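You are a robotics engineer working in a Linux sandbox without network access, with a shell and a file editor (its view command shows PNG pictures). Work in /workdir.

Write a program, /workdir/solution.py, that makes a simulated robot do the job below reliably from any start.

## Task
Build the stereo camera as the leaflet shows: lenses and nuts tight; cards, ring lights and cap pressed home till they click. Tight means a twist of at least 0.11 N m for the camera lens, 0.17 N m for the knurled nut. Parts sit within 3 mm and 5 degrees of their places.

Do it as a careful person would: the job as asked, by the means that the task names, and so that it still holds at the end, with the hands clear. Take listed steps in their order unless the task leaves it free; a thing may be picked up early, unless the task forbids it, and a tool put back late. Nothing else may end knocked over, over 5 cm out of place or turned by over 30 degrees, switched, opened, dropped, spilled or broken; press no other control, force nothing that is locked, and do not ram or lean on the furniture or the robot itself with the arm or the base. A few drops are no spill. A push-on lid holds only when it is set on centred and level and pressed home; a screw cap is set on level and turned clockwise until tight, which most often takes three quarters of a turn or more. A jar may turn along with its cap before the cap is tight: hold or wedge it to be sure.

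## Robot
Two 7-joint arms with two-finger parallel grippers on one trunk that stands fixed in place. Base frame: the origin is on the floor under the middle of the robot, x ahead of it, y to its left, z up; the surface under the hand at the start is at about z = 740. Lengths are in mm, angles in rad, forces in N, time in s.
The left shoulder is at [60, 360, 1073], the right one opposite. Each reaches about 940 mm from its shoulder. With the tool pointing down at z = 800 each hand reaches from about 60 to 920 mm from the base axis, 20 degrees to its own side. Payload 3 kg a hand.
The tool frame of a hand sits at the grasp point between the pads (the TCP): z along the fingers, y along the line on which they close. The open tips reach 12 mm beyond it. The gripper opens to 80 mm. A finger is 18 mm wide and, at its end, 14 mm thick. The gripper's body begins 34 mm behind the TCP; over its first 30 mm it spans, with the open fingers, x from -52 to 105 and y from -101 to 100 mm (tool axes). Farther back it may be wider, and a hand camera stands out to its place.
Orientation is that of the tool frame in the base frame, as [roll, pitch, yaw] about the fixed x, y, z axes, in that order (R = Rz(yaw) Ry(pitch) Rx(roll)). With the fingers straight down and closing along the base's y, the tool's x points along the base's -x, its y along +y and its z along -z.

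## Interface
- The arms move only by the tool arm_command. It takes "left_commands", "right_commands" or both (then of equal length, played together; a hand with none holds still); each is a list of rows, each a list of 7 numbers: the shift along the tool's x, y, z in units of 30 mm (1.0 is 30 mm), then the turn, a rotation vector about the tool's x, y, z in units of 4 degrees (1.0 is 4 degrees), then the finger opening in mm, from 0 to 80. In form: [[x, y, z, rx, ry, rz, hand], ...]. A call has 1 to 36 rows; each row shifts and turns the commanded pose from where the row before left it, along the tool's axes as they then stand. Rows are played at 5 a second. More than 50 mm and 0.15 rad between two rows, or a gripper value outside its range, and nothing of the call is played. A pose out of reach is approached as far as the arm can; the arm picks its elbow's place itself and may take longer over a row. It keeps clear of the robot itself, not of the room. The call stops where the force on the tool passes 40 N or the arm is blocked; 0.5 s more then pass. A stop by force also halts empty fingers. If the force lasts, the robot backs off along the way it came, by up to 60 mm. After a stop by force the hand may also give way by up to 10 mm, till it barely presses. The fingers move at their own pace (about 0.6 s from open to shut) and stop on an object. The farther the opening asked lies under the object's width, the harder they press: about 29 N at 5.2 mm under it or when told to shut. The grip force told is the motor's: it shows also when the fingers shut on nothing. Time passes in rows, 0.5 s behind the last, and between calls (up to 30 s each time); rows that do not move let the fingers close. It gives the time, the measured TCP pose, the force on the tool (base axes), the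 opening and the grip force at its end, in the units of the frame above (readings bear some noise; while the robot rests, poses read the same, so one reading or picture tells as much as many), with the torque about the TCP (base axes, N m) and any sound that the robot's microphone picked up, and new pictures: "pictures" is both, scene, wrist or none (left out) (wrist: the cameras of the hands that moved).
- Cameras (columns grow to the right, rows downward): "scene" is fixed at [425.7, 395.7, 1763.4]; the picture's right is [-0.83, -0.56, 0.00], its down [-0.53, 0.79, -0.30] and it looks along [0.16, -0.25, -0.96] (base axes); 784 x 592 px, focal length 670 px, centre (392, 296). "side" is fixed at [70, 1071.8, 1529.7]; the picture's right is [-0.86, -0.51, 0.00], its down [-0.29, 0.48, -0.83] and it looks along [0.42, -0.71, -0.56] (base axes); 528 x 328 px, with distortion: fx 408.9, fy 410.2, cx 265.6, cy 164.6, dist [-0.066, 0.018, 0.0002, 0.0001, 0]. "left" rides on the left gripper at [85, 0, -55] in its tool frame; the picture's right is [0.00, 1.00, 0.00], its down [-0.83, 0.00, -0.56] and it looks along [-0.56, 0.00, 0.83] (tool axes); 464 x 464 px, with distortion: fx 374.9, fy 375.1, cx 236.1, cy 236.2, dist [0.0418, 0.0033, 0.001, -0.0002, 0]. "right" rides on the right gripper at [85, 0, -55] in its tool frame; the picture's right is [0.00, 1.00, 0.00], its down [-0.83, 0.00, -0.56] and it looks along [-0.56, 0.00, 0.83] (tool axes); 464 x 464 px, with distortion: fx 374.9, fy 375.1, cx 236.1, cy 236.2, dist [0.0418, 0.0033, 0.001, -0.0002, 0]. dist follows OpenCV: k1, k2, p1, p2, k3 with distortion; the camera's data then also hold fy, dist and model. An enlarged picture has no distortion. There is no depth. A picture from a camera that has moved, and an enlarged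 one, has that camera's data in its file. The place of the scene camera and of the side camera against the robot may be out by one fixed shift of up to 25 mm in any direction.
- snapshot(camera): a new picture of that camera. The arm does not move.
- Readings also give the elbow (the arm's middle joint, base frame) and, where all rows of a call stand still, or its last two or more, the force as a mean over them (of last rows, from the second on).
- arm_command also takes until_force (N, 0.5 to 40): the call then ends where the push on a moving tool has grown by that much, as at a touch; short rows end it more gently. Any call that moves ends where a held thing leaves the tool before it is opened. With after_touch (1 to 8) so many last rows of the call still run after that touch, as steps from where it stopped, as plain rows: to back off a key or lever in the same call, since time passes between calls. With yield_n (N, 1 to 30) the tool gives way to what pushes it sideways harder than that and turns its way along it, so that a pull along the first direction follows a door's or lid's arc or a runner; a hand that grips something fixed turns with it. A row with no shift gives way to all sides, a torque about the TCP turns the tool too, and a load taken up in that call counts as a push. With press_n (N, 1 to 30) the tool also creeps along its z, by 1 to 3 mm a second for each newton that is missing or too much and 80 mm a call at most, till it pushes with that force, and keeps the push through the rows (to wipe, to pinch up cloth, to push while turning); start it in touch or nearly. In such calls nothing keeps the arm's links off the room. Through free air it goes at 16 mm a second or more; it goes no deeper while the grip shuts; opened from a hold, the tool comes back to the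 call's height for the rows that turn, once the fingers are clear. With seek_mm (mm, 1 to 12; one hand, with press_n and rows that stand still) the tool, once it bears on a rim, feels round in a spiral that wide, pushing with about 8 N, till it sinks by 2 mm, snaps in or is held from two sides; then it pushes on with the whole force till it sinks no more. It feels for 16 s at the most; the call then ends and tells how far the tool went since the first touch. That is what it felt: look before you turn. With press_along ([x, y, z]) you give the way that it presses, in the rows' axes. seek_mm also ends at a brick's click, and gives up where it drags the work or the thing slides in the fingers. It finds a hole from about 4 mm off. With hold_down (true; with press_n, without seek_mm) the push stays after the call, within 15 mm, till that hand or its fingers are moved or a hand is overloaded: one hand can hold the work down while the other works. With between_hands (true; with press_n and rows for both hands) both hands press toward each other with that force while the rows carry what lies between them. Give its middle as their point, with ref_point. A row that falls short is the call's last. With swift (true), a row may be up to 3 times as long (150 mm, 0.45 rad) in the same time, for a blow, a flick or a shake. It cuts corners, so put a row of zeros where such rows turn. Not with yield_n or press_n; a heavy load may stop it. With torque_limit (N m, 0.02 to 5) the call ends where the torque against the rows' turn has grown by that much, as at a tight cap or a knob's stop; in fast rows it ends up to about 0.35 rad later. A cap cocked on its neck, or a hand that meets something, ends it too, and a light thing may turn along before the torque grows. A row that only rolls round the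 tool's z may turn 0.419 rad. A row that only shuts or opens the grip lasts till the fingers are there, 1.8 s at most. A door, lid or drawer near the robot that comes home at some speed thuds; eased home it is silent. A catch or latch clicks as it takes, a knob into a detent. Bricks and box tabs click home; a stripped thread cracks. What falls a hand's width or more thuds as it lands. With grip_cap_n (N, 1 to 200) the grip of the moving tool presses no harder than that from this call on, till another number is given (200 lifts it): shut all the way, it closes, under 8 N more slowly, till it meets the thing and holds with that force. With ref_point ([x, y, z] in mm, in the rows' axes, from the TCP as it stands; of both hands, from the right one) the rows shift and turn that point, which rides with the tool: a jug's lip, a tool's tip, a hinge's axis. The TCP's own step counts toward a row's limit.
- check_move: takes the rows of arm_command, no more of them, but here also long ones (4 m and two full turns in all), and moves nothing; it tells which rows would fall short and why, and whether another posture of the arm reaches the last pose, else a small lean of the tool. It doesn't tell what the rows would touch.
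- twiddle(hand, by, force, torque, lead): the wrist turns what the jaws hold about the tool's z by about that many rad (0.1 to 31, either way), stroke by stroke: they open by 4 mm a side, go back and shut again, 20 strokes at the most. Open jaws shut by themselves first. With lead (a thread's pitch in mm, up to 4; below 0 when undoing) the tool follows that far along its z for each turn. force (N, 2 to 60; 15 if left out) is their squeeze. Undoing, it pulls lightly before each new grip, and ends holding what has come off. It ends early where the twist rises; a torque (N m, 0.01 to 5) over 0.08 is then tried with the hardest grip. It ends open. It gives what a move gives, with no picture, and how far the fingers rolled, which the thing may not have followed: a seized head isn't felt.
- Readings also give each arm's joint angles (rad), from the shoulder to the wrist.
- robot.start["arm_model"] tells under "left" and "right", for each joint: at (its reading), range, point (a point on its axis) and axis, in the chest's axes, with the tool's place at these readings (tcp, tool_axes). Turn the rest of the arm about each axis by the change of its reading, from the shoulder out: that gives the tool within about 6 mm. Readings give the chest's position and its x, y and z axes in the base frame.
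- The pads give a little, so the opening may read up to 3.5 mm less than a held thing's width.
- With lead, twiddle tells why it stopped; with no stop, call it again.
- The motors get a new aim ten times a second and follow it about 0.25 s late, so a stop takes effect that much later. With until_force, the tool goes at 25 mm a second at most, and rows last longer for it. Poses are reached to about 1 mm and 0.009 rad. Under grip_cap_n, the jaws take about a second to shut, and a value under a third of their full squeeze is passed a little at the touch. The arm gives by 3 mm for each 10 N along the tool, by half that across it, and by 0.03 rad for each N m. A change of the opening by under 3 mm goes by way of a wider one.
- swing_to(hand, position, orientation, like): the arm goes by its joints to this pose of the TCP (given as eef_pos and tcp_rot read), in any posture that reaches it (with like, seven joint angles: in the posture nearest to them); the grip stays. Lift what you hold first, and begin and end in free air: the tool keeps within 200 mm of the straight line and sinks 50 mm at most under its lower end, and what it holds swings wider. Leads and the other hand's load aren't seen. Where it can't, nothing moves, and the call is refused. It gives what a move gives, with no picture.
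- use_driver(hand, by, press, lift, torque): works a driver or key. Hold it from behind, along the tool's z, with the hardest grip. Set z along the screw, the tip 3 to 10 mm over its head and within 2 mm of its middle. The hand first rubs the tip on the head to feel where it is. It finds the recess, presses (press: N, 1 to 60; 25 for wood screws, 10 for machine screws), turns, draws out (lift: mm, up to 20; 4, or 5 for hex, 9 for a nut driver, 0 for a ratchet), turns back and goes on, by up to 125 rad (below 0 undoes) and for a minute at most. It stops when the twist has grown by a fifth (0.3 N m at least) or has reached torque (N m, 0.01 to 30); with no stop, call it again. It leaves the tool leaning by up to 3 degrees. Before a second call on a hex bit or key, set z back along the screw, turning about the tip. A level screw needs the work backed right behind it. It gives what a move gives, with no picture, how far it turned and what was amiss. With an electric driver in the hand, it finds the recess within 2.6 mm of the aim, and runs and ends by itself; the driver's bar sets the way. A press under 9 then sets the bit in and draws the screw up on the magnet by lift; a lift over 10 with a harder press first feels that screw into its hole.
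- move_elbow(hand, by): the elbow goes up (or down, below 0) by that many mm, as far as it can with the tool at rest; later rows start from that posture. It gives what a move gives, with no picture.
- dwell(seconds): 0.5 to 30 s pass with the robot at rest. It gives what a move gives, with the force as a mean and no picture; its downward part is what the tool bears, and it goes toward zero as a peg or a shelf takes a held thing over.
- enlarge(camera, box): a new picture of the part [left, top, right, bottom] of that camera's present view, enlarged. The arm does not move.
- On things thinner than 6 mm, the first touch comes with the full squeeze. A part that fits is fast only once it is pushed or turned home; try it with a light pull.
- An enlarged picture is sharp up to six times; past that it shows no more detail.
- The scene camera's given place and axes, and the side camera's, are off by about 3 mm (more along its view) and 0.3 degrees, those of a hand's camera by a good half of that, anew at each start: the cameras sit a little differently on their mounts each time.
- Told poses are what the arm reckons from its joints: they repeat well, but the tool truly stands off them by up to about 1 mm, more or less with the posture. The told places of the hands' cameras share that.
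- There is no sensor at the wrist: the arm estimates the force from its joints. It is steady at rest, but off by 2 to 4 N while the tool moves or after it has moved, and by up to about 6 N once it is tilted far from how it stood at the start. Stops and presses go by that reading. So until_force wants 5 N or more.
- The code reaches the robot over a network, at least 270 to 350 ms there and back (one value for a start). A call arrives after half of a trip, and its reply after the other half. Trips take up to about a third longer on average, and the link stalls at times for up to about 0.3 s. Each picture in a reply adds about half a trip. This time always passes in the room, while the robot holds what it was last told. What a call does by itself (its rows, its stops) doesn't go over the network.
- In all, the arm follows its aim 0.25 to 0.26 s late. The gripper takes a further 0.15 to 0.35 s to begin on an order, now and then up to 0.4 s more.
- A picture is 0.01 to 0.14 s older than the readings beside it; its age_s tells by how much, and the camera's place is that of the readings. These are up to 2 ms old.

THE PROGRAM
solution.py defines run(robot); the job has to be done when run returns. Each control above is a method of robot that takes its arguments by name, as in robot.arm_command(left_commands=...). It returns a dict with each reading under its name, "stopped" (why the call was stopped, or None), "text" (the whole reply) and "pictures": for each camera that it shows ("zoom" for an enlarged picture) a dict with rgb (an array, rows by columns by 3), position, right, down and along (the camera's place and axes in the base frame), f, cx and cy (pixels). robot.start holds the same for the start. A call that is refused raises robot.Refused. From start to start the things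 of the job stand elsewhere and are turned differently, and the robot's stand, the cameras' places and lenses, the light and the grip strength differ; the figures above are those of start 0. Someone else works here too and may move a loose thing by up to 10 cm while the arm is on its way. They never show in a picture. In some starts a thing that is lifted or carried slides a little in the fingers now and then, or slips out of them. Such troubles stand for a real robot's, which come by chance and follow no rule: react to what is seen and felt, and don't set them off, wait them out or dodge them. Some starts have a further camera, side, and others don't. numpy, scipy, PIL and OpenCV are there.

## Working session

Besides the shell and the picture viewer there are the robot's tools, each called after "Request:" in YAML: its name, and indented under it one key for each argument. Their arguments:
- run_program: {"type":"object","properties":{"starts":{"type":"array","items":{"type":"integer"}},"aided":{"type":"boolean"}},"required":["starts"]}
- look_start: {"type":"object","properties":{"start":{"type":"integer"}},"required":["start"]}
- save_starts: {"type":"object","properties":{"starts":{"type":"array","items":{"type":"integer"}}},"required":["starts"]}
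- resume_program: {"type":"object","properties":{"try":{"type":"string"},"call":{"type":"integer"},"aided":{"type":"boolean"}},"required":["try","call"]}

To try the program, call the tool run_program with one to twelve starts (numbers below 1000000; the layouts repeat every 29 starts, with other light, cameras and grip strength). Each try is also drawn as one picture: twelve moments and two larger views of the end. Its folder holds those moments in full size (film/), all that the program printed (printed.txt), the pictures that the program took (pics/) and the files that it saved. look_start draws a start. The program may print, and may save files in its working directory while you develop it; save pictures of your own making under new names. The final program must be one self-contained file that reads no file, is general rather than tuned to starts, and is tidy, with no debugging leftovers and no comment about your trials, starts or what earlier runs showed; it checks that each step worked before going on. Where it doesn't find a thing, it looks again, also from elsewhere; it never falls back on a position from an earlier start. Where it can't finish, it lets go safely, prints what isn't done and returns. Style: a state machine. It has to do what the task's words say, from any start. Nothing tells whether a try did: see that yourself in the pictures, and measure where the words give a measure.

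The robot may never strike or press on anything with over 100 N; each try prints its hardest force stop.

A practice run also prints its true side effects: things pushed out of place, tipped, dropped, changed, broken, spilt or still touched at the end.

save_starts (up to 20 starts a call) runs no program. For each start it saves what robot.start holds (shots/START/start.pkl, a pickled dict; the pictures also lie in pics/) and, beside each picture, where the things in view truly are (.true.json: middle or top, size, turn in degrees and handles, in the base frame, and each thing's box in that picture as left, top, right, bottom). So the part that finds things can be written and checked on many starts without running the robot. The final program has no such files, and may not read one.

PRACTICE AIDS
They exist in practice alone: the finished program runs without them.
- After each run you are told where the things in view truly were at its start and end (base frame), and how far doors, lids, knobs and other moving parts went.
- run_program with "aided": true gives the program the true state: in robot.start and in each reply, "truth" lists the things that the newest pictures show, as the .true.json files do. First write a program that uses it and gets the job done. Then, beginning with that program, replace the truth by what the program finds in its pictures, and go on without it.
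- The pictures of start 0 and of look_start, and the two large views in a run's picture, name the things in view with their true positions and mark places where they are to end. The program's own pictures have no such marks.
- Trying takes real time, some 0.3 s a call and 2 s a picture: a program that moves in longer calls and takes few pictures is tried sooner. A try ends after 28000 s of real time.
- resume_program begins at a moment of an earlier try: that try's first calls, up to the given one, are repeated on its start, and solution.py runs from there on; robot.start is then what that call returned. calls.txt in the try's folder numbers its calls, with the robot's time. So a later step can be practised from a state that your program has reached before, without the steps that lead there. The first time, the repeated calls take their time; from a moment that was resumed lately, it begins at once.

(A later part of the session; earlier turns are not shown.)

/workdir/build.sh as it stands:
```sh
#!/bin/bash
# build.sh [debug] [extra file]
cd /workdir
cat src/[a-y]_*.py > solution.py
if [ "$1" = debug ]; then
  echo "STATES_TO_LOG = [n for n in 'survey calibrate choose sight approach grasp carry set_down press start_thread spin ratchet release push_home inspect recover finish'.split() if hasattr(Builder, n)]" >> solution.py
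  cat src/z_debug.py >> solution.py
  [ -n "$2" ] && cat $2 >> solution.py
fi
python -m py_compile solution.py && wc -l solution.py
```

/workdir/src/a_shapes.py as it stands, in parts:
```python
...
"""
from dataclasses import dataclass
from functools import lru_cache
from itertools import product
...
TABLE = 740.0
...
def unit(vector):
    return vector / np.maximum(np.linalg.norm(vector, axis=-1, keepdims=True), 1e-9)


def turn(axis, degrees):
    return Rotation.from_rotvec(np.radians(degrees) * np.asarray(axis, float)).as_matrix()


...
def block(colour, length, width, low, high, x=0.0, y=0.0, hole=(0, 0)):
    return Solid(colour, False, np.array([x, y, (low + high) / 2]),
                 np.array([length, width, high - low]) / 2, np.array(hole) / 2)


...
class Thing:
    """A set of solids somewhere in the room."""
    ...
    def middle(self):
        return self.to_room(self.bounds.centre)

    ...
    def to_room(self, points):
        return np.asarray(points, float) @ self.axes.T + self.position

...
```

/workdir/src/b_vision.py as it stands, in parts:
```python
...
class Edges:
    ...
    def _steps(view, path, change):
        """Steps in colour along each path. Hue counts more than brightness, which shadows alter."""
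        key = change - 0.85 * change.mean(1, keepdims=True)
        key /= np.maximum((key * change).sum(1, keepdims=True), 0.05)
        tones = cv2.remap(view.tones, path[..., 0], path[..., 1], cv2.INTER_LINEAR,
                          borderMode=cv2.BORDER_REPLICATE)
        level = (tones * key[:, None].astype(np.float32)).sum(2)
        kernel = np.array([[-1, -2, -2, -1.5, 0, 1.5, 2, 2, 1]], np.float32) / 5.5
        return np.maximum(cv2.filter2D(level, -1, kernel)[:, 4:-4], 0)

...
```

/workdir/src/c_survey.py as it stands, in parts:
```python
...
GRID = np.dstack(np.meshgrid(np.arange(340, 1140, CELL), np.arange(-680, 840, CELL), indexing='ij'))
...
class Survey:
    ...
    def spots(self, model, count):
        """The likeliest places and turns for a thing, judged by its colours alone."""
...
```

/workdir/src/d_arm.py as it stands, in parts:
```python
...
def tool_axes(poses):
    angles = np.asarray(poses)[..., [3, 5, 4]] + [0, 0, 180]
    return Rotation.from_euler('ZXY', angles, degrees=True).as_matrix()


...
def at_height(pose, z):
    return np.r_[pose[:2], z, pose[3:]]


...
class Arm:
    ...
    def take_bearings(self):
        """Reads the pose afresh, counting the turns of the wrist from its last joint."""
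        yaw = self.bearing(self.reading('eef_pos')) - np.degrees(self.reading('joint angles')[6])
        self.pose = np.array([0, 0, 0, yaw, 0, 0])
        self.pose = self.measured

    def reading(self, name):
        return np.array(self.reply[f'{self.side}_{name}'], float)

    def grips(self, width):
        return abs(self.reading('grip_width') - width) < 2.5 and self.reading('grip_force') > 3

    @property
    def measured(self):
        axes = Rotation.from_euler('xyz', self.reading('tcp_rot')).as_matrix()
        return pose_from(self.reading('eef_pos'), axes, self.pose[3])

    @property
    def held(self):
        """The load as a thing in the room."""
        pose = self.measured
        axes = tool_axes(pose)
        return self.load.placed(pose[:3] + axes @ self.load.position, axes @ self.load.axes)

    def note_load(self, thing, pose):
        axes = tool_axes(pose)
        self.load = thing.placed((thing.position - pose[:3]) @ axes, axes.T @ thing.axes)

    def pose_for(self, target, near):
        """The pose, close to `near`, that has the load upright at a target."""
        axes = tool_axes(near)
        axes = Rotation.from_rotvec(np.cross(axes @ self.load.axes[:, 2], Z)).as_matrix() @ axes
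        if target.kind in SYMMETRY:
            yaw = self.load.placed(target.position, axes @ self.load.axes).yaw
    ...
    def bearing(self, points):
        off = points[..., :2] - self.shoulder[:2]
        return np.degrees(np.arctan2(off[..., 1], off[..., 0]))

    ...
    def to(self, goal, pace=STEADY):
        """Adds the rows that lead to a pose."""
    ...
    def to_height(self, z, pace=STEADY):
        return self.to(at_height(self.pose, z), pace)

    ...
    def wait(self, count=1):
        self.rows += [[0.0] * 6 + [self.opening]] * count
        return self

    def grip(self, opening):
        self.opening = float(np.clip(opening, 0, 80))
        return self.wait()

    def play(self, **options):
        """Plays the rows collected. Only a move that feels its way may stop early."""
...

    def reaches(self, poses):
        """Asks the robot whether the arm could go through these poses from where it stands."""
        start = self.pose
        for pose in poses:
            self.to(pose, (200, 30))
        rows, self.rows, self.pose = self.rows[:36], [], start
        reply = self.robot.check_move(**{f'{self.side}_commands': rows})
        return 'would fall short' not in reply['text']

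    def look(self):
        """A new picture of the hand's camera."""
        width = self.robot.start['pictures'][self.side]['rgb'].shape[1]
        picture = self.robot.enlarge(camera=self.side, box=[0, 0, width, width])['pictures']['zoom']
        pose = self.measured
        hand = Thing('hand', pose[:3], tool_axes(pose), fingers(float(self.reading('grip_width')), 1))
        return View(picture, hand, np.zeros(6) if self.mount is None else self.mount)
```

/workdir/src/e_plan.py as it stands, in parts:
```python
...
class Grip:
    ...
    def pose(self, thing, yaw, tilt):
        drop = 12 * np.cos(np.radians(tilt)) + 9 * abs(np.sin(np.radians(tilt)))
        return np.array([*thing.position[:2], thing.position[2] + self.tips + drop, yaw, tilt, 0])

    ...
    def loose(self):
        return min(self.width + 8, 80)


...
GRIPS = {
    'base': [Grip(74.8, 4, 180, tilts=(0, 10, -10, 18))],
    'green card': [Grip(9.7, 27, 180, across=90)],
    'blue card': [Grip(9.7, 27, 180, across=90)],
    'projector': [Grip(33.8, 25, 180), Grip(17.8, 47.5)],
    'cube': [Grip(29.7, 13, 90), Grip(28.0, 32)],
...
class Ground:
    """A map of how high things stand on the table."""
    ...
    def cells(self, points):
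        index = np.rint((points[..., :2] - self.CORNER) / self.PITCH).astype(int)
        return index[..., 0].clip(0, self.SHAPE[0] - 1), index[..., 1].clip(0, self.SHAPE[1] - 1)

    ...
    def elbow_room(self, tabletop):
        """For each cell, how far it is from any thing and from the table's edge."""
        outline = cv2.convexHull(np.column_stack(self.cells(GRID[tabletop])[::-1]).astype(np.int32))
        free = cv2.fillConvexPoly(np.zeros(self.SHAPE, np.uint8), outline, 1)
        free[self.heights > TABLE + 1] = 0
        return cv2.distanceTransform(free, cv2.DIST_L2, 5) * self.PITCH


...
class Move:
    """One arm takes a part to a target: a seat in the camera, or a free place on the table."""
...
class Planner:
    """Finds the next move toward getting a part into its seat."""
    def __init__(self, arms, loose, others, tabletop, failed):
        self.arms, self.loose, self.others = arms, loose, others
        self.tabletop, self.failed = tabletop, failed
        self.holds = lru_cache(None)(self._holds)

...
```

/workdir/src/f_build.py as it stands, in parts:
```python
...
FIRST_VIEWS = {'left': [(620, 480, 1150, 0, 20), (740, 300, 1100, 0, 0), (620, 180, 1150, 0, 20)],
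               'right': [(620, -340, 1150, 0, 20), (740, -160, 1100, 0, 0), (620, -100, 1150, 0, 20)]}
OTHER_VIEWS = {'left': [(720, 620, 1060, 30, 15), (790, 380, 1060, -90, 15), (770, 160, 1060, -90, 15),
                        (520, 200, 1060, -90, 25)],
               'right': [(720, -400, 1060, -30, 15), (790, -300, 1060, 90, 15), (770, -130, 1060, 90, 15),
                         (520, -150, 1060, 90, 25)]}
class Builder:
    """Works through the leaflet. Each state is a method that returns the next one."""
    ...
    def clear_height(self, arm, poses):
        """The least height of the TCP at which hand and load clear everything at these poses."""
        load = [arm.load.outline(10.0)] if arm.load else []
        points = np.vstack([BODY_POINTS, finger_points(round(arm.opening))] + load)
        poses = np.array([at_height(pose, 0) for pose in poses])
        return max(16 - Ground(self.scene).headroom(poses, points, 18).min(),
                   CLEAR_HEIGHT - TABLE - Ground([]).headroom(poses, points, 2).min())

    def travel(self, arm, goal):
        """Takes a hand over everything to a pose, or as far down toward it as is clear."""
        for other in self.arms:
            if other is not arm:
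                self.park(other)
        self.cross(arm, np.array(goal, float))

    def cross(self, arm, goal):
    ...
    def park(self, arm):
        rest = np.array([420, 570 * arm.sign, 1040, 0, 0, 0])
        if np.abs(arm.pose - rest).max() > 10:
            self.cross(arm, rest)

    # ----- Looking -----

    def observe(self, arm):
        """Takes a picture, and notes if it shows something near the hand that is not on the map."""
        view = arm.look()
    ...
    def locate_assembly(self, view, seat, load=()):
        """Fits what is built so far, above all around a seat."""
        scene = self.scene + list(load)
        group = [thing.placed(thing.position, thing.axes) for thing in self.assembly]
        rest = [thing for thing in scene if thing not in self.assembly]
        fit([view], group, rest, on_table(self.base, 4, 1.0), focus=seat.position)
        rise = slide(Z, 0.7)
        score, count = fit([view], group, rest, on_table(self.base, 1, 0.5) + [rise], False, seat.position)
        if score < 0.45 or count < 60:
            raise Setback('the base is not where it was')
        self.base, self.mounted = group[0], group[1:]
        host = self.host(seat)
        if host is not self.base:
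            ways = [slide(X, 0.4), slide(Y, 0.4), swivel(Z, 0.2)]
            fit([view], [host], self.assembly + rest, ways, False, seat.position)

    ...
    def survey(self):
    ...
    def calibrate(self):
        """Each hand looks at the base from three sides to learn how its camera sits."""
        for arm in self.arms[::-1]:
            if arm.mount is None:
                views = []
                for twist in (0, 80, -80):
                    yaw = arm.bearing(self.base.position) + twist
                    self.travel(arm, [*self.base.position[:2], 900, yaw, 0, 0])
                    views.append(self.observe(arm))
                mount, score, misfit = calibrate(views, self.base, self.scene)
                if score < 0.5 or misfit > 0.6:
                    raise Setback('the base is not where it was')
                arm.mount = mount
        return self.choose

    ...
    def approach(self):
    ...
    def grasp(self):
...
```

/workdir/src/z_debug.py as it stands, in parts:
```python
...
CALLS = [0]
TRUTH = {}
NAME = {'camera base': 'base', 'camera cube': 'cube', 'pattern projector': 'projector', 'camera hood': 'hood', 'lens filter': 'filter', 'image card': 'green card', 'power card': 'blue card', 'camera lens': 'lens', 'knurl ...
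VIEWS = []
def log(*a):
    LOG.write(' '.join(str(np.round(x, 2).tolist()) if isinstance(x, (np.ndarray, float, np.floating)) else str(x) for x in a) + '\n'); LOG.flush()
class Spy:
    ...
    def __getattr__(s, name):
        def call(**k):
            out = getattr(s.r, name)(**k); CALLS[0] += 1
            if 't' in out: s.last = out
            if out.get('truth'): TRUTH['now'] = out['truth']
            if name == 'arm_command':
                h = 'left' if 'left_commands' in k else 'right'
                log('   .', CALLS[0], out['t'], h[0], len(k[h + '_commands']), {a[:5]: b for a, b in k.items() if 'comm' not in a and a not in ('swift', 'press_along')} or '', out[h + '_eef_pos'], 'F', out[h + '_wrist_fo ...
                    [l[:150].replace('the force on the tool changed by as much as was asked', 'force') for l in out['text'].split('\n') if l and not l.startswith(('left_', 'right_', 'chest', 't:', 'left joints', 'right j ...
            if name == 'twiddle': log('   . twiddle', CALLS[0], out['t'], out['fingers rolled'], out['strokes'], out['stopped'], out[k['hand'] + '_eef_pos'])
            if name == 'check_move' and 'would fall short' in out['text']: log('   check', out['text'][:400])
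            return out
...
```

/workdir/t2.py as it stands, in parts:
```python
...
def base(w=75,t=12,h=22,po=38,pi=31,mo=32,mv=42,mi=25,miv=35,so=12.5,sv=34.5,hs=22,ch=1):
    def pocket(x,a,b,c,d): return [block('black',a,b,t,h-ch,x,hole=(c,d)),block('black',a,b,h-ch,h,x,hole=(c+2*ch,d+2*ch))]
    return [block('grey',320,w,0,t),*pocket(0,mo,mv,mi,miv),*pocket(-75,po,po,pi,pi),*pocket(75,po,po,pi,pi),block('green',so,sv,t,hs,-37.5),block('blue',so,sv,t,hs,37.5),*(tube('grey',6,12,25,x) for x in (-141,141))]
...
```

```bash
cd /workdir; cp -r src src_017; python - <<'E'
import re
def sub(f,a,b):
    s=open(f).read(); assert s.count(a)==1,(f,a,s.count(a)); open(f,'w').write(s.replace(a,b))
sub('src/d_arm.py',"""        yaw = self.bearing(self.reading('eef_pos')) - np.degrees(self.reading('joint angles')[6])
        self.pose = np.array([0, 0, 0, yaw, 0, 0])
""","""        twist = self.sign * np.degrees(self.reading('joint angles')[6])
        self.pose = np.array([0, 0, 0, self.bearing(self.reading('eef_pos')) + twist, 0, 0])
""")
sub('src/d_arm.py',"""    def reaches(self, poses):""","""    @property
    def is_wound(self):
        \"\"\"Whether the joints that turn about the arm's length have drifted far from their middle.\"\"\"
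        return np.abs(self.reading('joint angles')[[0, 2, 4]]).max() > 1.5

    def unwind(self, pose):
        \"\"\"Swings to a pose in free air, in the posture that the arm began with.\"\"\"
        self.reply = self.robot.swing_to(
            hand=self.side, position=pose[:3].tolist(),
            orientation=Rotation.from_matrix(tool_axes(pose)).as_euler('xyz').tolist(),
            like=list(self.robot.start[f'{self.side}_joint angles']))
        self.take_bearings()

    def reaches(self, poses):""")
sub('src/e_plan.py',"self.holds = lru_cache(None)(self._holds)","self.holds = lru_cache(16)(self._holds)")
sub('src/b_vision.py',"""        key = change - 0.85 * change.mean(1, keepdims=True)
""","""        change = unit(change) * np.minimum(np.linalg.norm(change, axis=1, keepdims=True), 0.9)
        key = change - 0.85 * change.mean(1, keepdims=True)
""")
sub('src/f_build.py',"if score < 0.5 or misfit > 0.6:","if score < 0.3 or misfit > 0.9:")
sub('src/f_build.py',"if score < 0.45 or count < 60:","if score < 0.3 or count < 60:")
sub('src/f_build.py',"""            if other is not arm:
                self.park(other)
        self.cross(arm, np.array(goal, float))""","""            if other is not arm or arm.is_wound and not arm.load:
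                self.park(other)
        self.cross(arm, np.array(goal, float))""")
sub('src/f_build.py',"""        if np.abs(arm.pose - rest).max() > 10:
            self.cross(arm, rest)
""","""        if np.abs(arm.pose - rest).max() > 10:
            with suppress(Setback):
                self.cross(arm, rest)
        if arm.is_wound or np.abs(arm.pose - rest).max() > 10:
            arm.to_height(max(arm.pose[2], rest[2])).play()
            arm.unwind(rest)
""")
sub('src/a_shapes.py',"from dataclasses import dataclass\n","from contextlib import suppress\nfrom dataclasses import dataclass\n")
sub('src/z_debug.py',"""'w', out[h + '_grip_width'], out[h + '_grip_force'],""","""'w', out[h + '_grip_width'], out[h + '_grip_force'], 'q', np.round(out[h + '_joint angles'], 1).tolist(),""")
sub('src/z_debug.py',"""            if name == 'twiddle':""","""            if name == 'swing_to': log('   swing', CALLS[0], out['t'], k['hand'], out[k['hand'] + '_eef_pos'], out[k['hand'] + '_joint angles'], out['stopped'])
            if name == 'twiddle':""")
E
cat > exp_drop.py <<'E'

def run(robot):
    """development only: makes tipped parts by letting them fall, then photographs them"""
    b = Builder(Spy(robot)); rng = np.random.default_rng(int(abs(robot.start['right_eef_pos'][1]) * 100) + int(robot.start['pictures']['scene']['rgb'].sum()) % 1000)
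    tags = []
    try:
        b.survey(); b.calibrate(); b.watchful = False
        parts = [p for p in b.loose if p.kind != 'hood' or rng.random() < .4]
        parts.sort(key=lambda p: (p.kind == 'hood', p.position[1] > 100, rng.random()))
        places = []
        for part in parts:
            try:
                P = Planner(b.arms, b.loose, b.assembly + list(b.fixtures.values()), b.tabletop, [])
                g = Ground([t for t in b.scene if t is not part]); grip = GRIPS[part.kind][0]
                c = [(cost, a, pose) for a in b.arms for cost, pose in P.holds(a, grip, part, g, 'pick').values()]
                if not c: continue
                cost, arm, pick = min(c, key=lambda x: x[0])
                b.move = Move(arm, grip, part, pick, part, pick, 0, False)
                b.approach(); b.grasp()
                room = g.elbow_room(b.tabletop); spots = GRID[::5, ::5][b.tabletop[::5, ::5]]
                d = np.linalg.norm(spots - arm.shoulder[:2], axis=1); r = room[g.cells(spots)]
                for p in places: r = np.minimum(r, np.linalg.norm(spots - p, axis=1) - 20)
                edge = Ground([]).elbow_room(b.tabletop)[g.cells(spots)]
                ok = (d > 480) & (d < 740) & (edge > 90) & (r > (45 if rng.random() < .7 else 5))
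                spot = spots[ok][rng.integers(ok.sum())] if ok.any() else part.position[:2]
                if rng.random() < .12 and np.linalg.norm(b.base.position[:2] - arm.shoulder[:2]) < 740: spot = b.base.to_room([rng.uniform(-130, 130), rng.uniform(-30, 30), 0])[:2]
                places.append(spot)
                tilt = rng.choice([30, 70, 100, 115]) if part.kind != 'hood' else rng.choice([30, 60])
                goal = np.array([*spot, 860, arm.bearing(spot) - arm.sign * 165, tilt, 0])
                b.travel(arm, at_height(np.r_[goal[:4], 0, 0], 900))
                goal[2] = b.clear_height(arm, np.linspace(arm.pose, goal, 8))
                arm.to_height(max(goal[2], arm.pose[2])).to(at_height(goal, max(goal[2], arm.pose[2]))).to(goal).wait().play()
                log('   drop', part.kind, goal, arm.measured)
                arm.load = None; arm.grip(80).wait(2).to(np.r_[goal[:2], goal[2] + 30, goal[3], 0, 0]).play()
            except (Setback, robot.Refused) as e:
                log('!!', part.kind, e)
                if part in b.loose: b.loose.remove(part)
                for a in b.arms:
                    a.rows = []; a.load = None; a.take_bearings(); a.grip(80).wait().to_height(max(a.pose[2], 950)).play()
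        log('DROPPED', CALLS[0], len(VIEWS))
        T = {}
        for places in (FIRST_VIEWS, OTHER_VIEWS):
            for arm in b.arms:
                for place in places[arm.side]:
                    try: b.travel(arm, [*place, 0])
                    except Setback as e: log('!!', e)
                    arm.look(); tags.append((len(VIEWS) - 1, 'survey'))
                    for t in TRUTH['now']: T[(t['name'], tuple(np.round(np.array(t['centre']) / 3)))] = t
        T = [t for t in T.values() if t['name'] in NAME]
        b.loose = [Thing('x', np.array([*t['centre'][:2], TABLE]), turn(Z, t['yaw']), [block('grey', *((t['size'][0], 90) if t['size'][0] > 100 else (60, 60)), 0, t['foot_top_z'][1] - TABLE)]) for t in T]
        T = [t for t in T if t['name'] != 'camera base' and t['centre'][2] > 700]
        T.sort(key=lambda t: -t['centre'][1])
        for t in T:
            log('   thing', t)
            c = np.array(t['centre']) + [*rng.normal(size=2) * 4, 0]
            arm = min(b.arms, key=lambda a: np.linalg.norm(a.shoulder - c))
            for twist in (0, 75, -75):
                try: b.travel(arm, [*c[:2], c[2] + (130 if t['size'][0] > 100 else 75), arm.bearing(c) + twist, 0, 0])
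                except Setback as e: log('!!', e)
                arm.look(); tags.append((len(VIEWS) - 1, t))
    except Exception: log(traceback.format_exc())
    finally:
        log('end', b.robot.last['t'])
        pickle.dump([(v[0], v[1], cv2.imencode('.png', v[2])[1]) + v[3:] for v in VIEWS], open('views.pkl', 'wb'))
        pickle.dump(dict(tags=tags, fixtures={k: (t.position, t.axes, [(s.centre, s.half) for s in t.solids]) for k, t in b.fixtures.items()}, tabletop=b.tabletop), open('tags.pkl', 'wb'))
E
./build.sh debug exp_drop.py
```

```text
1756 solution.py
```

Request:
run_program:
  starts: [0,2,3,4,5,6,10,11,13,14,15,16]
  aided: true

```text
start 0: the program ran to its end; ended at 546 s after 274 calls; force stops 0; side effects: sc lens0 on the floor; sc eye1 on the floor; picture: runs/018_start0/film.png
truly, at the start (base frame, mm): camera base middle [559.0, 181.0, 752.0], turned 89.0 degrees; camera cube middle [592.0, 382.0, 759.0], turned 149.0 degrees; camera cube middle [844.0, 499.0, 759.0], turned -112.0 degrees; pattern projector middle [831.0, 428.0, 771.0], turned -128.0 degrees; camera hood middle [774.0, 221.0, 782.0], turned -113.0 degrees; lens filter middle [802.0, -45.0, 747.0], turned -93.0 degrees; lens filter middle [702.0, -49.0, 747.0], turned 156.0 degrees; image card middle [725.0, 410.0, 769.0], turned -90.0 degrees; power card middle [725.0, 470.0, 769.0], turned -90.0 degrees; camera lens middle [605.0, -233.0, 755.0], turned -65.0 degrees; camera lens middle [752.0, -197.0, 755.0], turned 3.0 degrees; knurled nut middle [572.0, 481.0, 748.0], turned 138.0 degrees; ring light middle [538.0, -28.0, 749.0], turned -76.0 degrees; knurled nut middle [659.0, 308.0, 748.0], turned -15.0 degrees; ring light middle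 [491.0, -152.0, 749.0], turned -33.0 degrees; projector cap middle [646.0, -2.0, 747.0], turned 78.0 degrees
truly, at the end (base frame, mm): camera base middle [559.0, 181.0, 752.0], turned 89.0 degrees; camera cube middle [626.0, 533.0, 759.0], turned 100.0 degrees; camera cube middle [269.0, 199.0, 15.0], turned -137.0 degrees; pattern projector middle [617.0, 236.0, 757.0], turned -11.0 degrees; camera hood middle [793.0, 308.0, 782.0], turned -163.0 degrees; lens filter middle [586.0, -263.0, 747.0], turned 54.0 degrees; lens filter middle [753.0, 23.0, 747.0], turned 176.0 degrees; image card middle [806.0, 461.0, 745.0], turned -91.0 degrees; power card middle [474.0, 376.0, 759.0], turned 107.0 degrees; camera lens middle [112.0, -236.0, 15.0], turned 104.0 degrees; camera lens middle [952.0, 66.0, 755.0], turned -169.0 degrees; knurled nut middle [1041.0, 788.0, 748.0], turned -171.0 degrees; ring light middle [847.0, -90.0, 749.0], turned 35.0 degrees; knurled nut middle [565.0, 441.0, 748.0], turned 132.0 degrees; ring light middle [769.0, -265.0, 749.0], turned 85.0 degrees; projector cap middle [650.0, -250.0, 747.0], turned 120.0 degrees

start 2: the program ran to its end; ended at 518 s after 266 calls; force stops 0; side effects: sc projector on the floor; sc green on the floor; picture: runs/018_start2/film.png
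truly, at the start (base frame, mm): camera base middle [703.0, 86.0, 752.0], turned -89.0 degrees; camera cube middle [531.0, 439.0, 759.0], turned -112.0 degrees; camera cube middle [557.0, 523.0, 759.0], turned 86.0 degrees; pattern projector middle [741.0, 450.0, 771.0], turned -24.0 degrees; camera hood middle [847.0, 64.0, 782.0], turned -91.0 degrees; lens filter middle [569.0, -230.0, 747.0], turned -91.0 degrees; lens filter middle [550.0, -300.0, 747.0], turned -125.0 degrees; image card middle [775.0, 310.0, 769.0], turned -90.0 degrees; power card middle [775.0, 370.0, 769.0], turned -90.0 degrees; camera lens middle [541.0, -55.0, 755.0], turned -29.0 degrees; camera lens middle [508.0, -214.0, 755.0], turned -115.0 degrees; knurled nut middle [837.0, 401.0, 748.0], turned -95.0 degrees; ring light middle [762.0, -423.0, 749.0], turned 72.0 degrees; knurled nut middle [612.0, 341.0, 748.0], turned -93.0 degrees; ring light middle [775.0, -268.0, 749.0], turned 12.0 degrees; projector cap middle [685.0, -223.0, 747.0], turned 111.0 degrees
truly, at the end (base frame, mm): camera base middle [703.0, 86.0, 752.0], turned -89.0 degrees; camera cube middle [736.0, 467.0, 759.0], turned 114.0 degrees; camera cube middle [768.0, 587.0, 755.0], turned -6.0 degrees; pattern projector middle [1247.0, 544.0, 17.0], turned -68.0 degrees; camera hood middle [847.0, 64.0, 782.0], turned -91.0 degrees; lens filter middle [831.0, -396.0, 747.0], turned 27.0 degrees; lens filter middle [602.0, -199.0, 747.0], turned 170.0 degrees; image card middle [272.0, 336.0, 5.0], turned 169.0 degrees; power card middle [643.0, 518.0, 745.0], turned -109.0 degrees; camera lens middle [532.0, 337.0, 755.0], turned -172.0 degrees; camera lens middle [692.0, -132.0, 755.0], turned 96.0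 degrees; knurled nut middle [736.0, 288.0, 752.0], turned -35.0 degrees; ring light middle [635.0, -528.0, 749.0], turned -55.0 degrees; knurled nut middle [651.0, 416.0, 748.0], turned 84.0 degrees; ring light middle [650.0, 23.0, 756.0], turned 157.0 degrees; projector cap middle [831.0, -361.0, 755.0], turned -49.0 degrees

start 3: the program ran to its end; ended at 553 s after 279 calls; force stops 0; side effects: sc window on the floor; picture: runs/018_start3/film.png
truly, at the start (base frame, mm): camera base middle [591.0, 198.0, 752.0], turned -96.0 degrees; camera cube middle [864.0, 449.0, 759.0], turned 157.0 degrees; camera cube middle [725.0, 677.0, 759.0], turned -170.0 degrees; pattern projector middle [493.0, 385.0, 771.0], turned 2.0 degrees; camera hood middle [843.0, 155.0, 782.0], turned 85.0 degrees; lens filter middle [730.0, 53.0, 747.0], turned 167.0 degrees; lens filter middle [764.0, 169.0, 747.0], turned -10.0 degrees; image card middle [725.0, 460.0, 769.0], turned -90.0 degrees; power card middle [725.0, 520.0, 769.0], turned -90.0 degrees; camera lens middle [549.0, -56.0, 755.0], turned -124.0 degrees; camera lens middle [545.0, -132.0, 755.0], turned -147.0 degrees; knurled nut middle [617.0, 564.0, 748.0], turned 39.0 degrees; ring light middle [488.0, 155.0, 749.0], turned -101.0 degrees; knurled nut middle [684.0, 357.0, 748.0], turned -124.0 degrees; ring light middle [478.0, 19.0, 749.0], turned -121.0 degrees; projector cap middle [640.0, -150.0, 747.0], turned -90.0 degrees
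truly, at the end (base frame, mm): camera base middle [591.0, 198.0, 752.0], turned -96.0 degrees; camera cube middle [980.0, 464.0, 755.0], turned 16.0 degrees; camera cube middle [731.0, 670.0, 759.0], turned -166.0 degrees; pattern projector middle [779.0, 154.0, 771.0], turned -49.0 degrees; camera hood middle [871.0, 150.0, 782.0], turned 94.0 degrees; lens filter middle [712.0, 623.0, 747.0], turned 37.0 degrees; lens filter middle [789.0, 286.0, 747.0], turned -127.0 degrees; image card middle [656.0, 539.0, 745.0], turned 79.0 degrees; power card middle [912.0, 456.0, 745.0], turned 55.0 degrees; camera lens middle [604.0, -48.0, 755.0], turned -46.0 degrees; camera lens middle [636.0, -30.0, 755.0], turned 43.0 degrees; knurled nut middle [665.0, -231.0, 748.0], turned -97.0 degrees; ring light middle [777.0, 86.0, 749.0], turned 125.0 degrees; knurled nut middle [705.0, 122.0, 748.0], turned 149.0 degrees; ring light middle [621.0, -396.0, 749.0], turned -42.0 degrees; projector cap middle [65.0, -837.0, 7.0], turned 165.0 degrees

start 4: the program ran to its end; ended at 497 s after 263 calls; force stops 0; side effects: sc eye0 on the floor; sc eye1 on the floor; sc nut1 on the floor; picture: runs/018_start4/film.png
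truly, at the start (base frame, mm): camera base middle [680.0, 50.0, 752.0], turned -90.0 degrees; camera cube middle [547.0, 12.0, 759.0], turned 135.0 degrees; camera cube middle [636.0, 334.0, 759.0], turned -175.0 degrees; pattern projector middle [875.0, 328.0, 771.0], turned -141.0 degrees; camera hood middle [864.0, 83.0, 782.0], turned -73.0 degrees; lens filter middle [683.0, -404.0, 747.0], turned -171.0 degrees; lens filter middle [669.0, -210.0, 747.0], turned -12.0 degrees; image card middle [775.0, 310.0, 769.0], turned -90.0 degrees; power card middle [775.0, 370.0, 769.0], turned -90.0 degrees; camera lens middle [605.0, 16.0, 755.0], turned 44.0 degrees; camera lens middle [585.0, -290.0, 755.0], turned -11.0 degrees; knurled nut middle [550.0, 181.0, 748.0], turned 39.0 degrees; ring light middle [553.0, -78.0, 749.0], turned 178.0 degrees; knurled nut middle [908.0, 389.0, 748.0], turned 93.0 degrees; ring light middle [835.0, -240.0, 749.0], turned -14.0 degrees; projector cap middle [727.0, -197.0, 747.0], turned 31.0 degrees
truly, at the end (base frame, mm): camera base middle [680.0, 50.0, 752.0], turned -90.0 degrees; camera cube middle [1162.0, 719.0, 15.0], turned 169.0 degrees; camera cube middle [-122.0, 406.0, 19.0], turned 121.0 degrees; pattern projector middle [678.0, 31.0, 774.0], turned 90.0 degrees; camera hood middle [864.0, 83.0, 782.0], turned -73.0 degrees; lens filter middle [698.0, -349.0, 747.0], turned -50.0 degrees; lens filter middle [712.0, -559.0, 747.0], turned 76.0 degrees; image card middle [850.0, 457.0, 759.0], turned 107.0 degrees; power card middle [612.0, 508.0, 745.0], turned -21.0 degrees; camera lens middle [568.0, -63.0, 755.0], turned 48.0 degrees; camera lens middle [687.0, -163.0, 755.0], turned 79.0 degrees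; knurled nut middle [614.0, 101.0, 748.0], turned 55.0 degrees; ring light middle [670.0, -478.0, 749.0], turned -84.0 degrees; knurled nut middle [179.0, 278.0, 8.0], turned -56.0 degrees; ring light middle [737.0, -272.0, 749.0], turned 40.0 degrees; projector cap middle [795.0, -183.0, 755.0], turned 85.0 degrees

start 5: the program ran to its end; ended at 535 s after 268 calls; force stops 0; side effects: sc lens0 on the floor; sc window on the floor; picture: runs/018_start5/film.png
truly, at the start (base frame, mm): camera base middle [640.0, 46.0, 752.0], turned 82.0 degrees; camera cube middle [778.0, 406.0, 759.0], turned 46.0 degrees; camera cube middle [915.0, 325.0, 759.0], turned -58.0 degrees; pattern projector middle [682.0, 251.0, 771.0], turned -87.0 degrees; camera hood middle [841.0, 36.0, 782.0], turned -97.0 degrees; lens filter middle [616.0, -188.0, 747.0], turned 40.0 degrees; lens filter middle [738.0, 3.0, 747.0], turned 10.0 degrees; image card middle [825.0, 260.0, 769.0], turned -90.0 degrees; power card middle [825.0, 320.0, 769.0], turned -90.0 degrees; camera lens middle [800.0, -221.0, 755.0], turned -117.0 degrees; camera lens middle [586.0, -406.0, 755.0], turned -70.0 degrees; knurled nut middle [877.0, 420.0, 748.0], turned -68.0 degrees; ring light middle [735.0, -242.0, 749.0], turned -3.0 degrees; knurled nut middle [679.0, 369.0, 748.0], turned -94.0 degrees; ring light middle [781.0, -326.0, 749.0], turned -88.0 degrees; projector cap middle [856.0, -396.0, 747.0], turned 87.0 degrees
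truly, at the end (base frame, mm): camera base middle [640.0, 46.0, 752.0], turned 82.0 degrees; camera cube middle [682.0, 193.0, 771.0], turned -101.0 degrees; camera cube middle [665.0, 454.0, 755.0], turned -76.0 degrees; pattern projector middle [746.0, 361.0, 752.0], turned 126.0 degrees; camera hood middle [842.0, 36.0, 782.0], turned -97.0 degrees; lens filter middle [900.0, -439.0, 747.0], turned -2.0 degrees; lens filter middle [625.0, 529.0, 747.0], turned -8.0 degrees; image card middle [706.0, 420.0, 745.0], turned 76.0 degrees; power card middle [1101.0, 393.0, 764.0], turned 104.0 degrees; camera lens middle [229.0, -285.0, 15.0], turned 42.0 degrees; camera lens middle [651.0, -177.0, 755.0], turned 91.0 degrees; knurled nut middle [591.0, 252.0, 748.0], turned 73.0 degrees; ring light middle [798.0, -583.0, 749.0], turned 82.0 degrees; knurled nut middle [815.0, 116.0, 753.0], turned 82.0 degrees; ring light middle [747.0, -426.0, 749.0], turned 111.0 degrees; projector cap middle [52.0, -545.0, 15.0], turned 141.0 degrees

start 6: the program ran to its end; ended at 533 s after 270 calls; force stops 0; side effects: sc eye0 on the floor; picture: runs/018_start6/film.png
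truly, at the start (base frame, mm): camera base middle [716.0, 170.0, 752.0], turned -178.0 degrees; camera cube middle [514.0, 407.0, 759.0], turned 66.0 degrees; camera cube middle [601.0, 447.0, 759.0], turned -44.0 degrees; pattern projector middle [643.0, 344.0, 771.0], turned 155.0 degrees; camera hood middle [817.0, -89.0, 782.0], turned 99.0 degrees; lens filter middle [488.0, 7.0, 747.0], turned 92.0 degrees; lens filter middle [616.0, -167.0, 747.0], turned -4.0 degrees; image card middle [725.0, 360.0, 769.0], turned -90.0 degrees; power card middle [725.0, 420.0, 769.0], turned -90.0 degrees; camera lens middle [551.0, -66.0, 755.0], turned -111.0 degrees; camera lens middle [550.0, -283.0, 755.0], turned 61.0 degrees; knurled nut middle [584.0, 506.0, 748.0], turned 40.0 degrees; ring light middle [630.0, -65.0, 749.0], turned 41.0 degrees; knurled nut middle [674.0, 274.0, 748.0], turned 1.0 degrees; ring light middle [704.0, -332.0, 749.0], turned 106.0 degrees; projector cap middle [477.0, -165.0, 747.0], turned -136.0 degrees
truly, at the end (base frame, mm): camera base middle [716.0, 170.0, 752.0], turned -178.0 degrees; camera cube middle [800.0, 1428.0, 15.0], turned 49.0 degrees; camera cube middle [666.0, -101.0, 755.0], turned -23.0 degrees; pattern projector middle [520.0, -30.0, 752.0], turned 137.0 degrees; camera hood middle [819.0, -88.0, 782.0], turned 100.0 degrees; lens filter middle [481.0, 5.0, 747.0], turned 91.0 degrees; lens filter middle [666.0, -330.0, 747.0], turned 107.0 degrees; image card middle [617.0, 542.0, 759.0], turned 127.0 degrees; power card middle [531.0, 112.0, 764.0], turned 85.0 degrees; camera lens middle [707.0, -132.0, 755.0], turned 111.0 degrees; camera lens middle [663.0, -256.0, 755.0], turned -97.0 degrees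; knurled nut middle [760.0, 26.0, 748.0], turned -82.0 degrees; ring light middle [522.0, 33.0, 749.0], turned 54.0 degrees; knurled nut middle [1197.0, 720.0, 753.0], turned -101.0 degrees; ring light middle [754.0, -393.0, 749.0], turned -80.0 degrees; projector cap middle [847.0, -229.0, 752.0], turned 100.0 degrees

start 10: the program ran to its end; ended at 533 s after 274 calls; force stops 0; side effects: sc eye0 was dropped, not set down; sc eye1 was dropped, not set down; sc projector was dropped, not set down; picture: runs/018_start10/film.png
truly, at the start (base frame, mm): camera base middle [589.0, 37.0, 752.0], turned -89.0 degrees; camera cube middle [578.0, 299.0, 759.0], turned -24.0 degrees; camera cube middle [454.0, 84.0, 759.0], turned 129.0 degrees; pattern projector middle [746.0, 287.0, 771.0], turned 178.0 degrees; camera hood middle [691.0, 72.0, 782.0], turned -87.0 degrees; lens filter middle [775.0, -12.0, 747.0], turned 100.0 degrees; lens filter middle [508.0, -6.0, 747.0], turned 142.0 degrees; image card middle [675.0, 310.0, 769.0], turned -90.0 degrees; power card middle [675.0, 370.0, 769.0], turned -90.0 degrees; camera lens middle [679.0, -324.0, 755.0], turned 136.0 degrees; camera lens middle [606.0, -253.0, 755.0], turned -80.0 degrees; knurled nut middle [493.0, 374.0, 748.0], turned 179.0 degrees; ring light middle [730.0, -150.0, 749.0], turned 12.0 degrees; knurled nut middle [651.0, 456.0, 748.0], turned -41.0 degrees; ring light middle [440.0, -120.0, 749.0], turned 150.0 degrees; projector cap middle [426.0, -27.0, 747.0], turned -173.0 degrees
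truly, at the end (base frame, mm): camera base middle [589.0, 37.0, 752.0], turned -89.0 degrees; camera cube middle [653.0, 605.0, 755.0], turned 131.0 degrees; camera cube middle [513.0, 338.0, 755.0], turned -166.0 degrees; pattern projector middle [843.0, 612.0, 771.0], turned -87.0 degrees; camera hood middle [702.0, 72.0, 782.0], turned -82.0 degrees; lens filter middle [775.0, -12.0, 747.0], turned 100.0 degrees; lens filter middle [732.0, -474.0, 757.0], turned -114.0 degrees; image card middle [664.0, 529.0, 745.0], turned -23.0 degrees; power card middle [883.0, 662.0, 764.0], turned 121.0 degrees; camera lens middle [688.0, -240.0, 755.0], turned -93.0 degrees; camera lens middle [481.0, -627.0, 755.0], turned -108.0 degrees; knurled nut middle [606.0, 63.0, 771.0], turned -118.0 degrees; ring light middle [683.0, -376.0, 749.0], turned 117.0 degrees; knurled nut middle [929.0, 466.0, 748.0], turned -165.0 degrees; ring light middle [471.0, -189.0, 749.0], turned 147.0 degrees; projector cap middle [549.0, 604.0, 747.0], turned 120.0 degrees

start 11: the program ran to its end; ended at 528 s after 267 calls; force stops 0; side effects: sc lens1 on the floor; picture: runs/018_start11/film.png
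truly, at the start (base frame, mm): camera base middle [734.0, 41.0, 752.0], turned -90.0 degrees; camera cube middle [674.0, 356.0, 759.0], turned 101.0 degrees; camera cube middle [657.0, 152.0, 759.0], turned 107.0 degrees; pattern projector middle [921.0, 411.0, 771.0], turned -160.0 degrees; camera hood middle [882.0, 66.0, 782.0], turned 95.0 degrees; lens filter middle [628.0, -240.0, 747.0], turned 90.0 degrees; lens filter middle [600.0, -300.0, 747.0], turned -27.0 degrees; image card middle [825.0, 310.0, 769.0], turned -90.0 degrees; power card middle [825.0, 370.0, 769.0], turned -90.0 degrees; camera lens middle [717.0, -215.0, 755.0], turned 127.0 degrees; camera lens middle [867.0, -304.0, 755.0], turned 98.0 degrees; knurled nut middle [593.0, 172.0, 748.0], turned 101.0 degrees; ring light middle [617.0, -4.0, 749.0], turned 78.0 degrees; knurled nut middle [597.0, 252.0, 748.0], turned 45.0 degrees; ring light middle [825.0, -221.0, 749.0], turned -9.0 degrees; projector cap middle [787.0, -343.0, 747.0], turned 24.0 degrees
truly, at the end (base frame, mm): camera base middle [734.0, 41.0, 752.0], turned -90.0 degrees; camera cube middle [620.0, 341.0, 759.0], turned -160.0 degrees; camera cube middle [621.0, 236.0, 759.0], turned 107.0 degrees; pattern projector middle [831.0, 275.0, 755.0], turned -90.0 degrees; camera hood middle [882.0, 66.0, 782.0], turned 95.0 degrees; lens filter middle [637.0, -278.0, 747.0], turned 136.0 degrees; lens filter middle [690.0, -572.0, 747.0], turned 75.0 degrees; image card middle [925.0, 287.0, 745.0], turned -164.0 degrees; power card middle [557.0, 396.0, 745.0], turned 80.0 degrees; camera lens middle [555.0, -192.0, 755.0], turned -92.0 degrees; camera lens middle [-62.0, -271.0, 15.0], turned -87.0 degrees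; knurled nut middle [857.0, 727.0, 748.0], turned -105.0 degrees; ring light middle [763.0, -412.0, 749.0], turned -23.0 degrees; knurled nut middle [822.0, 510.0, 748.0], turned -98.0 degrees; ring light middle [607.0, -86.0, 749.0], turned 64.0 degrees; projector cap middle [716.0, -108.0, 759.0], turned 111.0 degrees

start 13: the program ran to its end; ended at 506 s after 272 calls; force stops 0; side effects: sc blue on the floor; picture: runs/018_start13/film.png
truly, at the start (base frame, mm): camera base middle [588.0, 37.0, 752.0], turned -73.0 degrees; camera cube middle [533.0, 345.0, 759.0], turned -87.0 degrees; camera cube middle [819.0, 274.0, 759.0], turned -100.0 degrees; pattern projector middle [714.0, 124.0, 771.0], turned -157.0 degrees; camera hood middle [776.0, 54.0, 782.0], turned -90.0 degrees; lens filter middle [726.0, -139.0, 747.0], turned 22.0 degrees; lens filter middle [556.0, -443.0, 747.0], turned 48.0 degrees; image card middle [725.0, 310.0, 769.0], turned -90.0 degrees; power card middle [725.0, 370.0, 769.0], turned -90.0 degrees; camera lens middle [468.0, 58.0, 755.0], turned 142.0 degrees; camera lens middle [600.0, -178.0, 755.0], turned 15.0 degrees; knurled nut middle [643.0, 283.0, 748.0], turned -122.0 degrees; ring light middle [543.0, -297.0, 749.0], turned -143.0 degrees; knurled nut middle [574.0, 242.0, 748.0], turned 130.0 degrees; ring light middle [715.0, -352.0, 749.0], turned -94.0 degrees; projector cap middle [786.0, -146.0, 747.0], turned 147.0 degrees
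truly, at the end (base frame, mm): camera base middle [588.0, 37.0, 752.0], turned -73.0 degrees; camera cube middle [726.0, 7.0, 755.0], turned -67.0 degrees; camera cube middle [687.0, 267.0, 755.0], turned -143.0 degrees; pattern projector middle [714.0, 124.0, 771.0], turned -157.0 degrees; camera hood middle [751.0, 492.0, 782.0], turned -160.0 degrees; lens filter middle [759.0, -223.0, 747.0], turned 138.0 degrees; lens filter middle [773.0, -319.0, 747.0], turned 152.0 degrees; image card middle [726.0, 309.0, 769.0], turned -91.0 degrees; power card middle [606.0, 572.0, 5.0], turned 33.0 degrees; camera lens middle [834.0, -347.0, 755.0], turned 79.0 degrees; camera lens middle [600.0, -176.0, 755.0], turned 19.0 degrees; knurled nut middle [680.0, 515.0, 748.0], turned 139.0 degrees; ring light middle [550.0, -221.0, 749.0], turned 88.0 degrees; knurled nut middle [590.0, 322.0, 748.0], turned -137.0 degrees; ring light middle [691.0, -254.0, 749.0], turned -58.0 degrees; projector cap middle [861.0, -499.0, 755.0], turned 94.0 degrees

start 14: the program ran to its end; ended at 465 s after 246 calls; force stops 0; side effects: sc lens0 on the floor; sc projector on the floor; picture: runs/018_start14/film.png
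truly, at the start (base frame, mm): camera base middle [583.0, 170.0, 752.0], turned 93.0 degrees; camera cube middle [519.0, 419.0, 759.0], turned 84.0 degrees; camera cube middle [692.0, 305.0, 759.0], turned 39.0 degrees; pattern projector middle [797.0, 540.0, 771.0], turned 107.0 degrees; camera hood middle [776.0, 114.0, 782.0], turned -88.0 degrees; lens filter middle [843.0, -302.0, 747.0], turned -88.0 degrees; lens filter middle [762.0, -258.0, 747.0], turned 18.0 degrees; image card middle [775.0, 360.0, 769.0], turned -90.0 degrees; power card middle [775.0, 420.0, 769.0], turned -90.0 degrees; camera lens middle [650.0, -196.0, 755.0], turned 18.0 degrees; camera lens middle [673.0, -53.0, 755.0], turned -68.0 degrees; knurled nut middle [690.0, 365.0, 748.0], turned -13.0 degrees; ring light middle [891.0, 130.0, 749.0], turned 156.0 degrees; knurled nut middle [860.0, 220.0, 748.0], turned -76.0 degrees; ring light middle [748.0, -187.0, 749.0], turned -96.0 degrees; projector cap middle [620.0, -137.0, 747.0], turned -126.0 degrees
truly, at the end (base frame, mm): camera base middle [583.0, 170.0, 752.0], turned 93.0 degrees; camera cube middle [520.0, 423.0, 759.0], turned 79.0 degrees; camera cube middle [511.0, 376.0, 755.0], turned -101.0 degrees; pattern projector middle [767.0, 130.0, 12.0], turned 166.0 degrees; camera hood middle [776.0, 114.0, 782.0], turned -88.0 degrees; lens filter middle [763.0, -370.0, 747.0], turned 90.0 degrees; lens filter middle [637.0, -488.0, 747.0], turned 14.0 degrees; image card middle [641.0, 163.0, 752.0], turned -20.0 degrees; power card middle [888.0, 514.0, 759.0], turned 112.0 degrees; camera lens middle [724.0, -433.0, 15.0], turned 68.0 degrees; camera lens middle [687.0, -430.0, 755.0], turned 124.0 degrees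; knurled nut middle [747.0, 546.0, 748.0], turned -147.0 degrees; ring light middle [891.0, 130.0, 749.0], turned 156.0 degrees; knurled nut middle [860.0, 220.0, 748.0], turned -76.0 degrees; ring light middle [858.0, -548.0, 749.0], turned 1.0 degrees; projector cap middle [860.0, 563.0, 747.0], turned -148.0 degrees

start 15: the program ran to its end; ended at 515 s after 275 calls; force stops 0; side effects: none; picture: runs/018_start15/film.png
truly, at the start (base frame, mm): camera base middle [685.0, 78.0, 752.0], turned 92.0 degrees; camera cube middle [845.0, 264.0, 759.0], turned -154.0 degrees; camera cube middle [606.0, 180.0, 759.0], turned 22.0 degrees; pattern projector middle [652.0, 351.0, 771.0], turned 61.0 degrees; camera hood middle [867.0, -53.0, 782.0], turned 91.0 degrees; lens filter middle [678.0, -312.0, 747.0], turned -87.0 degrees; lens filter middle [750.0, -248.0, 747.0], turned 61.0 degrees; image card middle [775.0, 260.0, 769.0], turned -90.0 degrees; power card middle [775.0, 320.0, 769.0], turned -90.0 degrees; camera lens middle [550.0, 30.0, 755.0], turned 160.0 degrees; camera lens middle [621.0, -269.0, 755.0], turned 93.0 degrees; knurled nut middle [722.0, 418.0, 748.0], turned 136.0 degrees; ring light middle [627.0, -452.0, 749.0], turned 102.0 degrees; knurled nut middle [528.0, 95.0, 748.0], turned 125.0 degrees; ring light middle [779.0, -105.0, 749.0], turned -10.0 degrees; projector cap middle [667.0, -168.0, 747.0], turned 155.0 degrees
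truly, at the end (base frame, mm): camera base middle [685.0, 78.0, 752.0], turned 92.0 degrees; camera cube middle [584.0, -121.0, 755.0], turned -178.0 degrees; camera cube middle [555.0, 361.0, 755.0], turned -73.0 degrees; pattern projector middle [639.0, 538.0, 752.0], turned 155.0 degrees; camera hood middle [867.0, -53.0, 782.0], turned 91.0 degrees; lens filter middle [792.0, -331.0, 747.0], turned 36.0 degrees; lens filter middle [716.0, -270.0, 747.0], turned -6.0 degrees; image card middle [720.0, 584.0, 745.0], turned -70.0 degrees; power card middle [814.0, 288.0, 749.0], turned -180.0 degrees; camera lens middle [704.0, 314.0, 755.0], turned 136.0 degrees; camera lens middle [658.0, -291.0, 755.0], turned 25.0 degrees; knurled nut middle [527.0, 660.0, 753.0], turned -54.0 degrees; ring light middle [567.0, -184.0, 749.0], turned -68.0 degrees; knurled nut middle [684.0, 2.0, 764.0], turned 153.0 degrees; ring light middle [609.0, 82.0, 766.0], turned 110.0 degrees; projector cap middle [721.0, -402.0, 747.0], turned -98.0 degrees

start 16: the program ran to its end; ended at 492 s after 260 calls; force stops 0; side effects: sc lens0 on the floor; sc lens1 on the floor; picture: runs/018_start16/film.png
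truly, at the start (base frame, mm): camera base middle [713.0, 119.0, 752.0], turned -83.0 degrees; camera cube middle [681.0, 381.0, 759.0], turned 28.0 degrees; camera cube middle [738.0, 480.0, 759.0], turned 33.0 degrees; pattern projector middle [624.0, 414.0, 771.0], turned 30.0 degrees; camera hood middle [915.0, 142.0, 782.0], turned 108.0 degrees; lens filter middle [586.0, 134.0, 747.0], turned 6.0 degrees; lens filter middle [648.0, -101.0, 747.0], turned -22.0 degrees; image card middle [825.0, 410.0, 769.0], turned -90.0 degrees; power card middle [825.0, 470.0, 769.0], turned -90.0 degrees; camera lens middle [873.0, -59.0, 755.0], turned -52.0 degrees; camera lens middle [615.0, -203.0, 755.0], turned 47.0 degrees; knurled nut middle [617.0, 268.0, 748.0], turned 50.0 degrees; ring light middle [572.0, 8.0, 749.0], turned 150.0 degrees; knurled nut middle [662.0, 518.0, 748.0], turned -86.0 degrees; ring light middle [643.0, -336.0, 749.0], turned 76.0 degrees; projector cap middle [695.0, -200.0, 747.0], turned -49.0 degrees
truly, at the end (base frame, mm): camera base middle [713.0, 119.0, 752.0], turned -83.0 degrees; camera cube middle [692.0, 587.0, 759.0], turned -55.0 degrees; camera cube middle [628.0, 457.0, 755.0], turned -30.0 degrees; pattern projector middle [622.0, 412.0, 771.0], turned 37.0 degrees; camera hood middle [915.0, 142.0, 782.0], turned 108.0 degrees; lens filter middle [770.0, -414.0, 747.0], turned 76.0 degrees; lens filter middle [785.0, -282.0, 747.0], turned 89.0 degrees; image card middle [1006.0, 340.0, 745.0], turned -71.0 degrees; power card middle [832.0, 190.0, 759.0], turned 89.0 degrees; camera lens middle [268.0, -66.0, 15.0], turned -177.0 degrees; camera lens middle [991.0, -405.0, 15.0], turned 18.0 degrees;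 knurled nut middle [940.0, 807.0, 748.0], turned -76.0 degrees; ring light middle [549.0, 21.0, 749.0], turned 120.0 degrees; knurled nut middle [609.0, -10.0, 748.0], turned 13.0 degrees; ring light middle [772.0, -364.0, 749.0], turned 50.0 degrees; projector cap middle [602.0, -141.0, 747.0], turned 117.0 degrees
```

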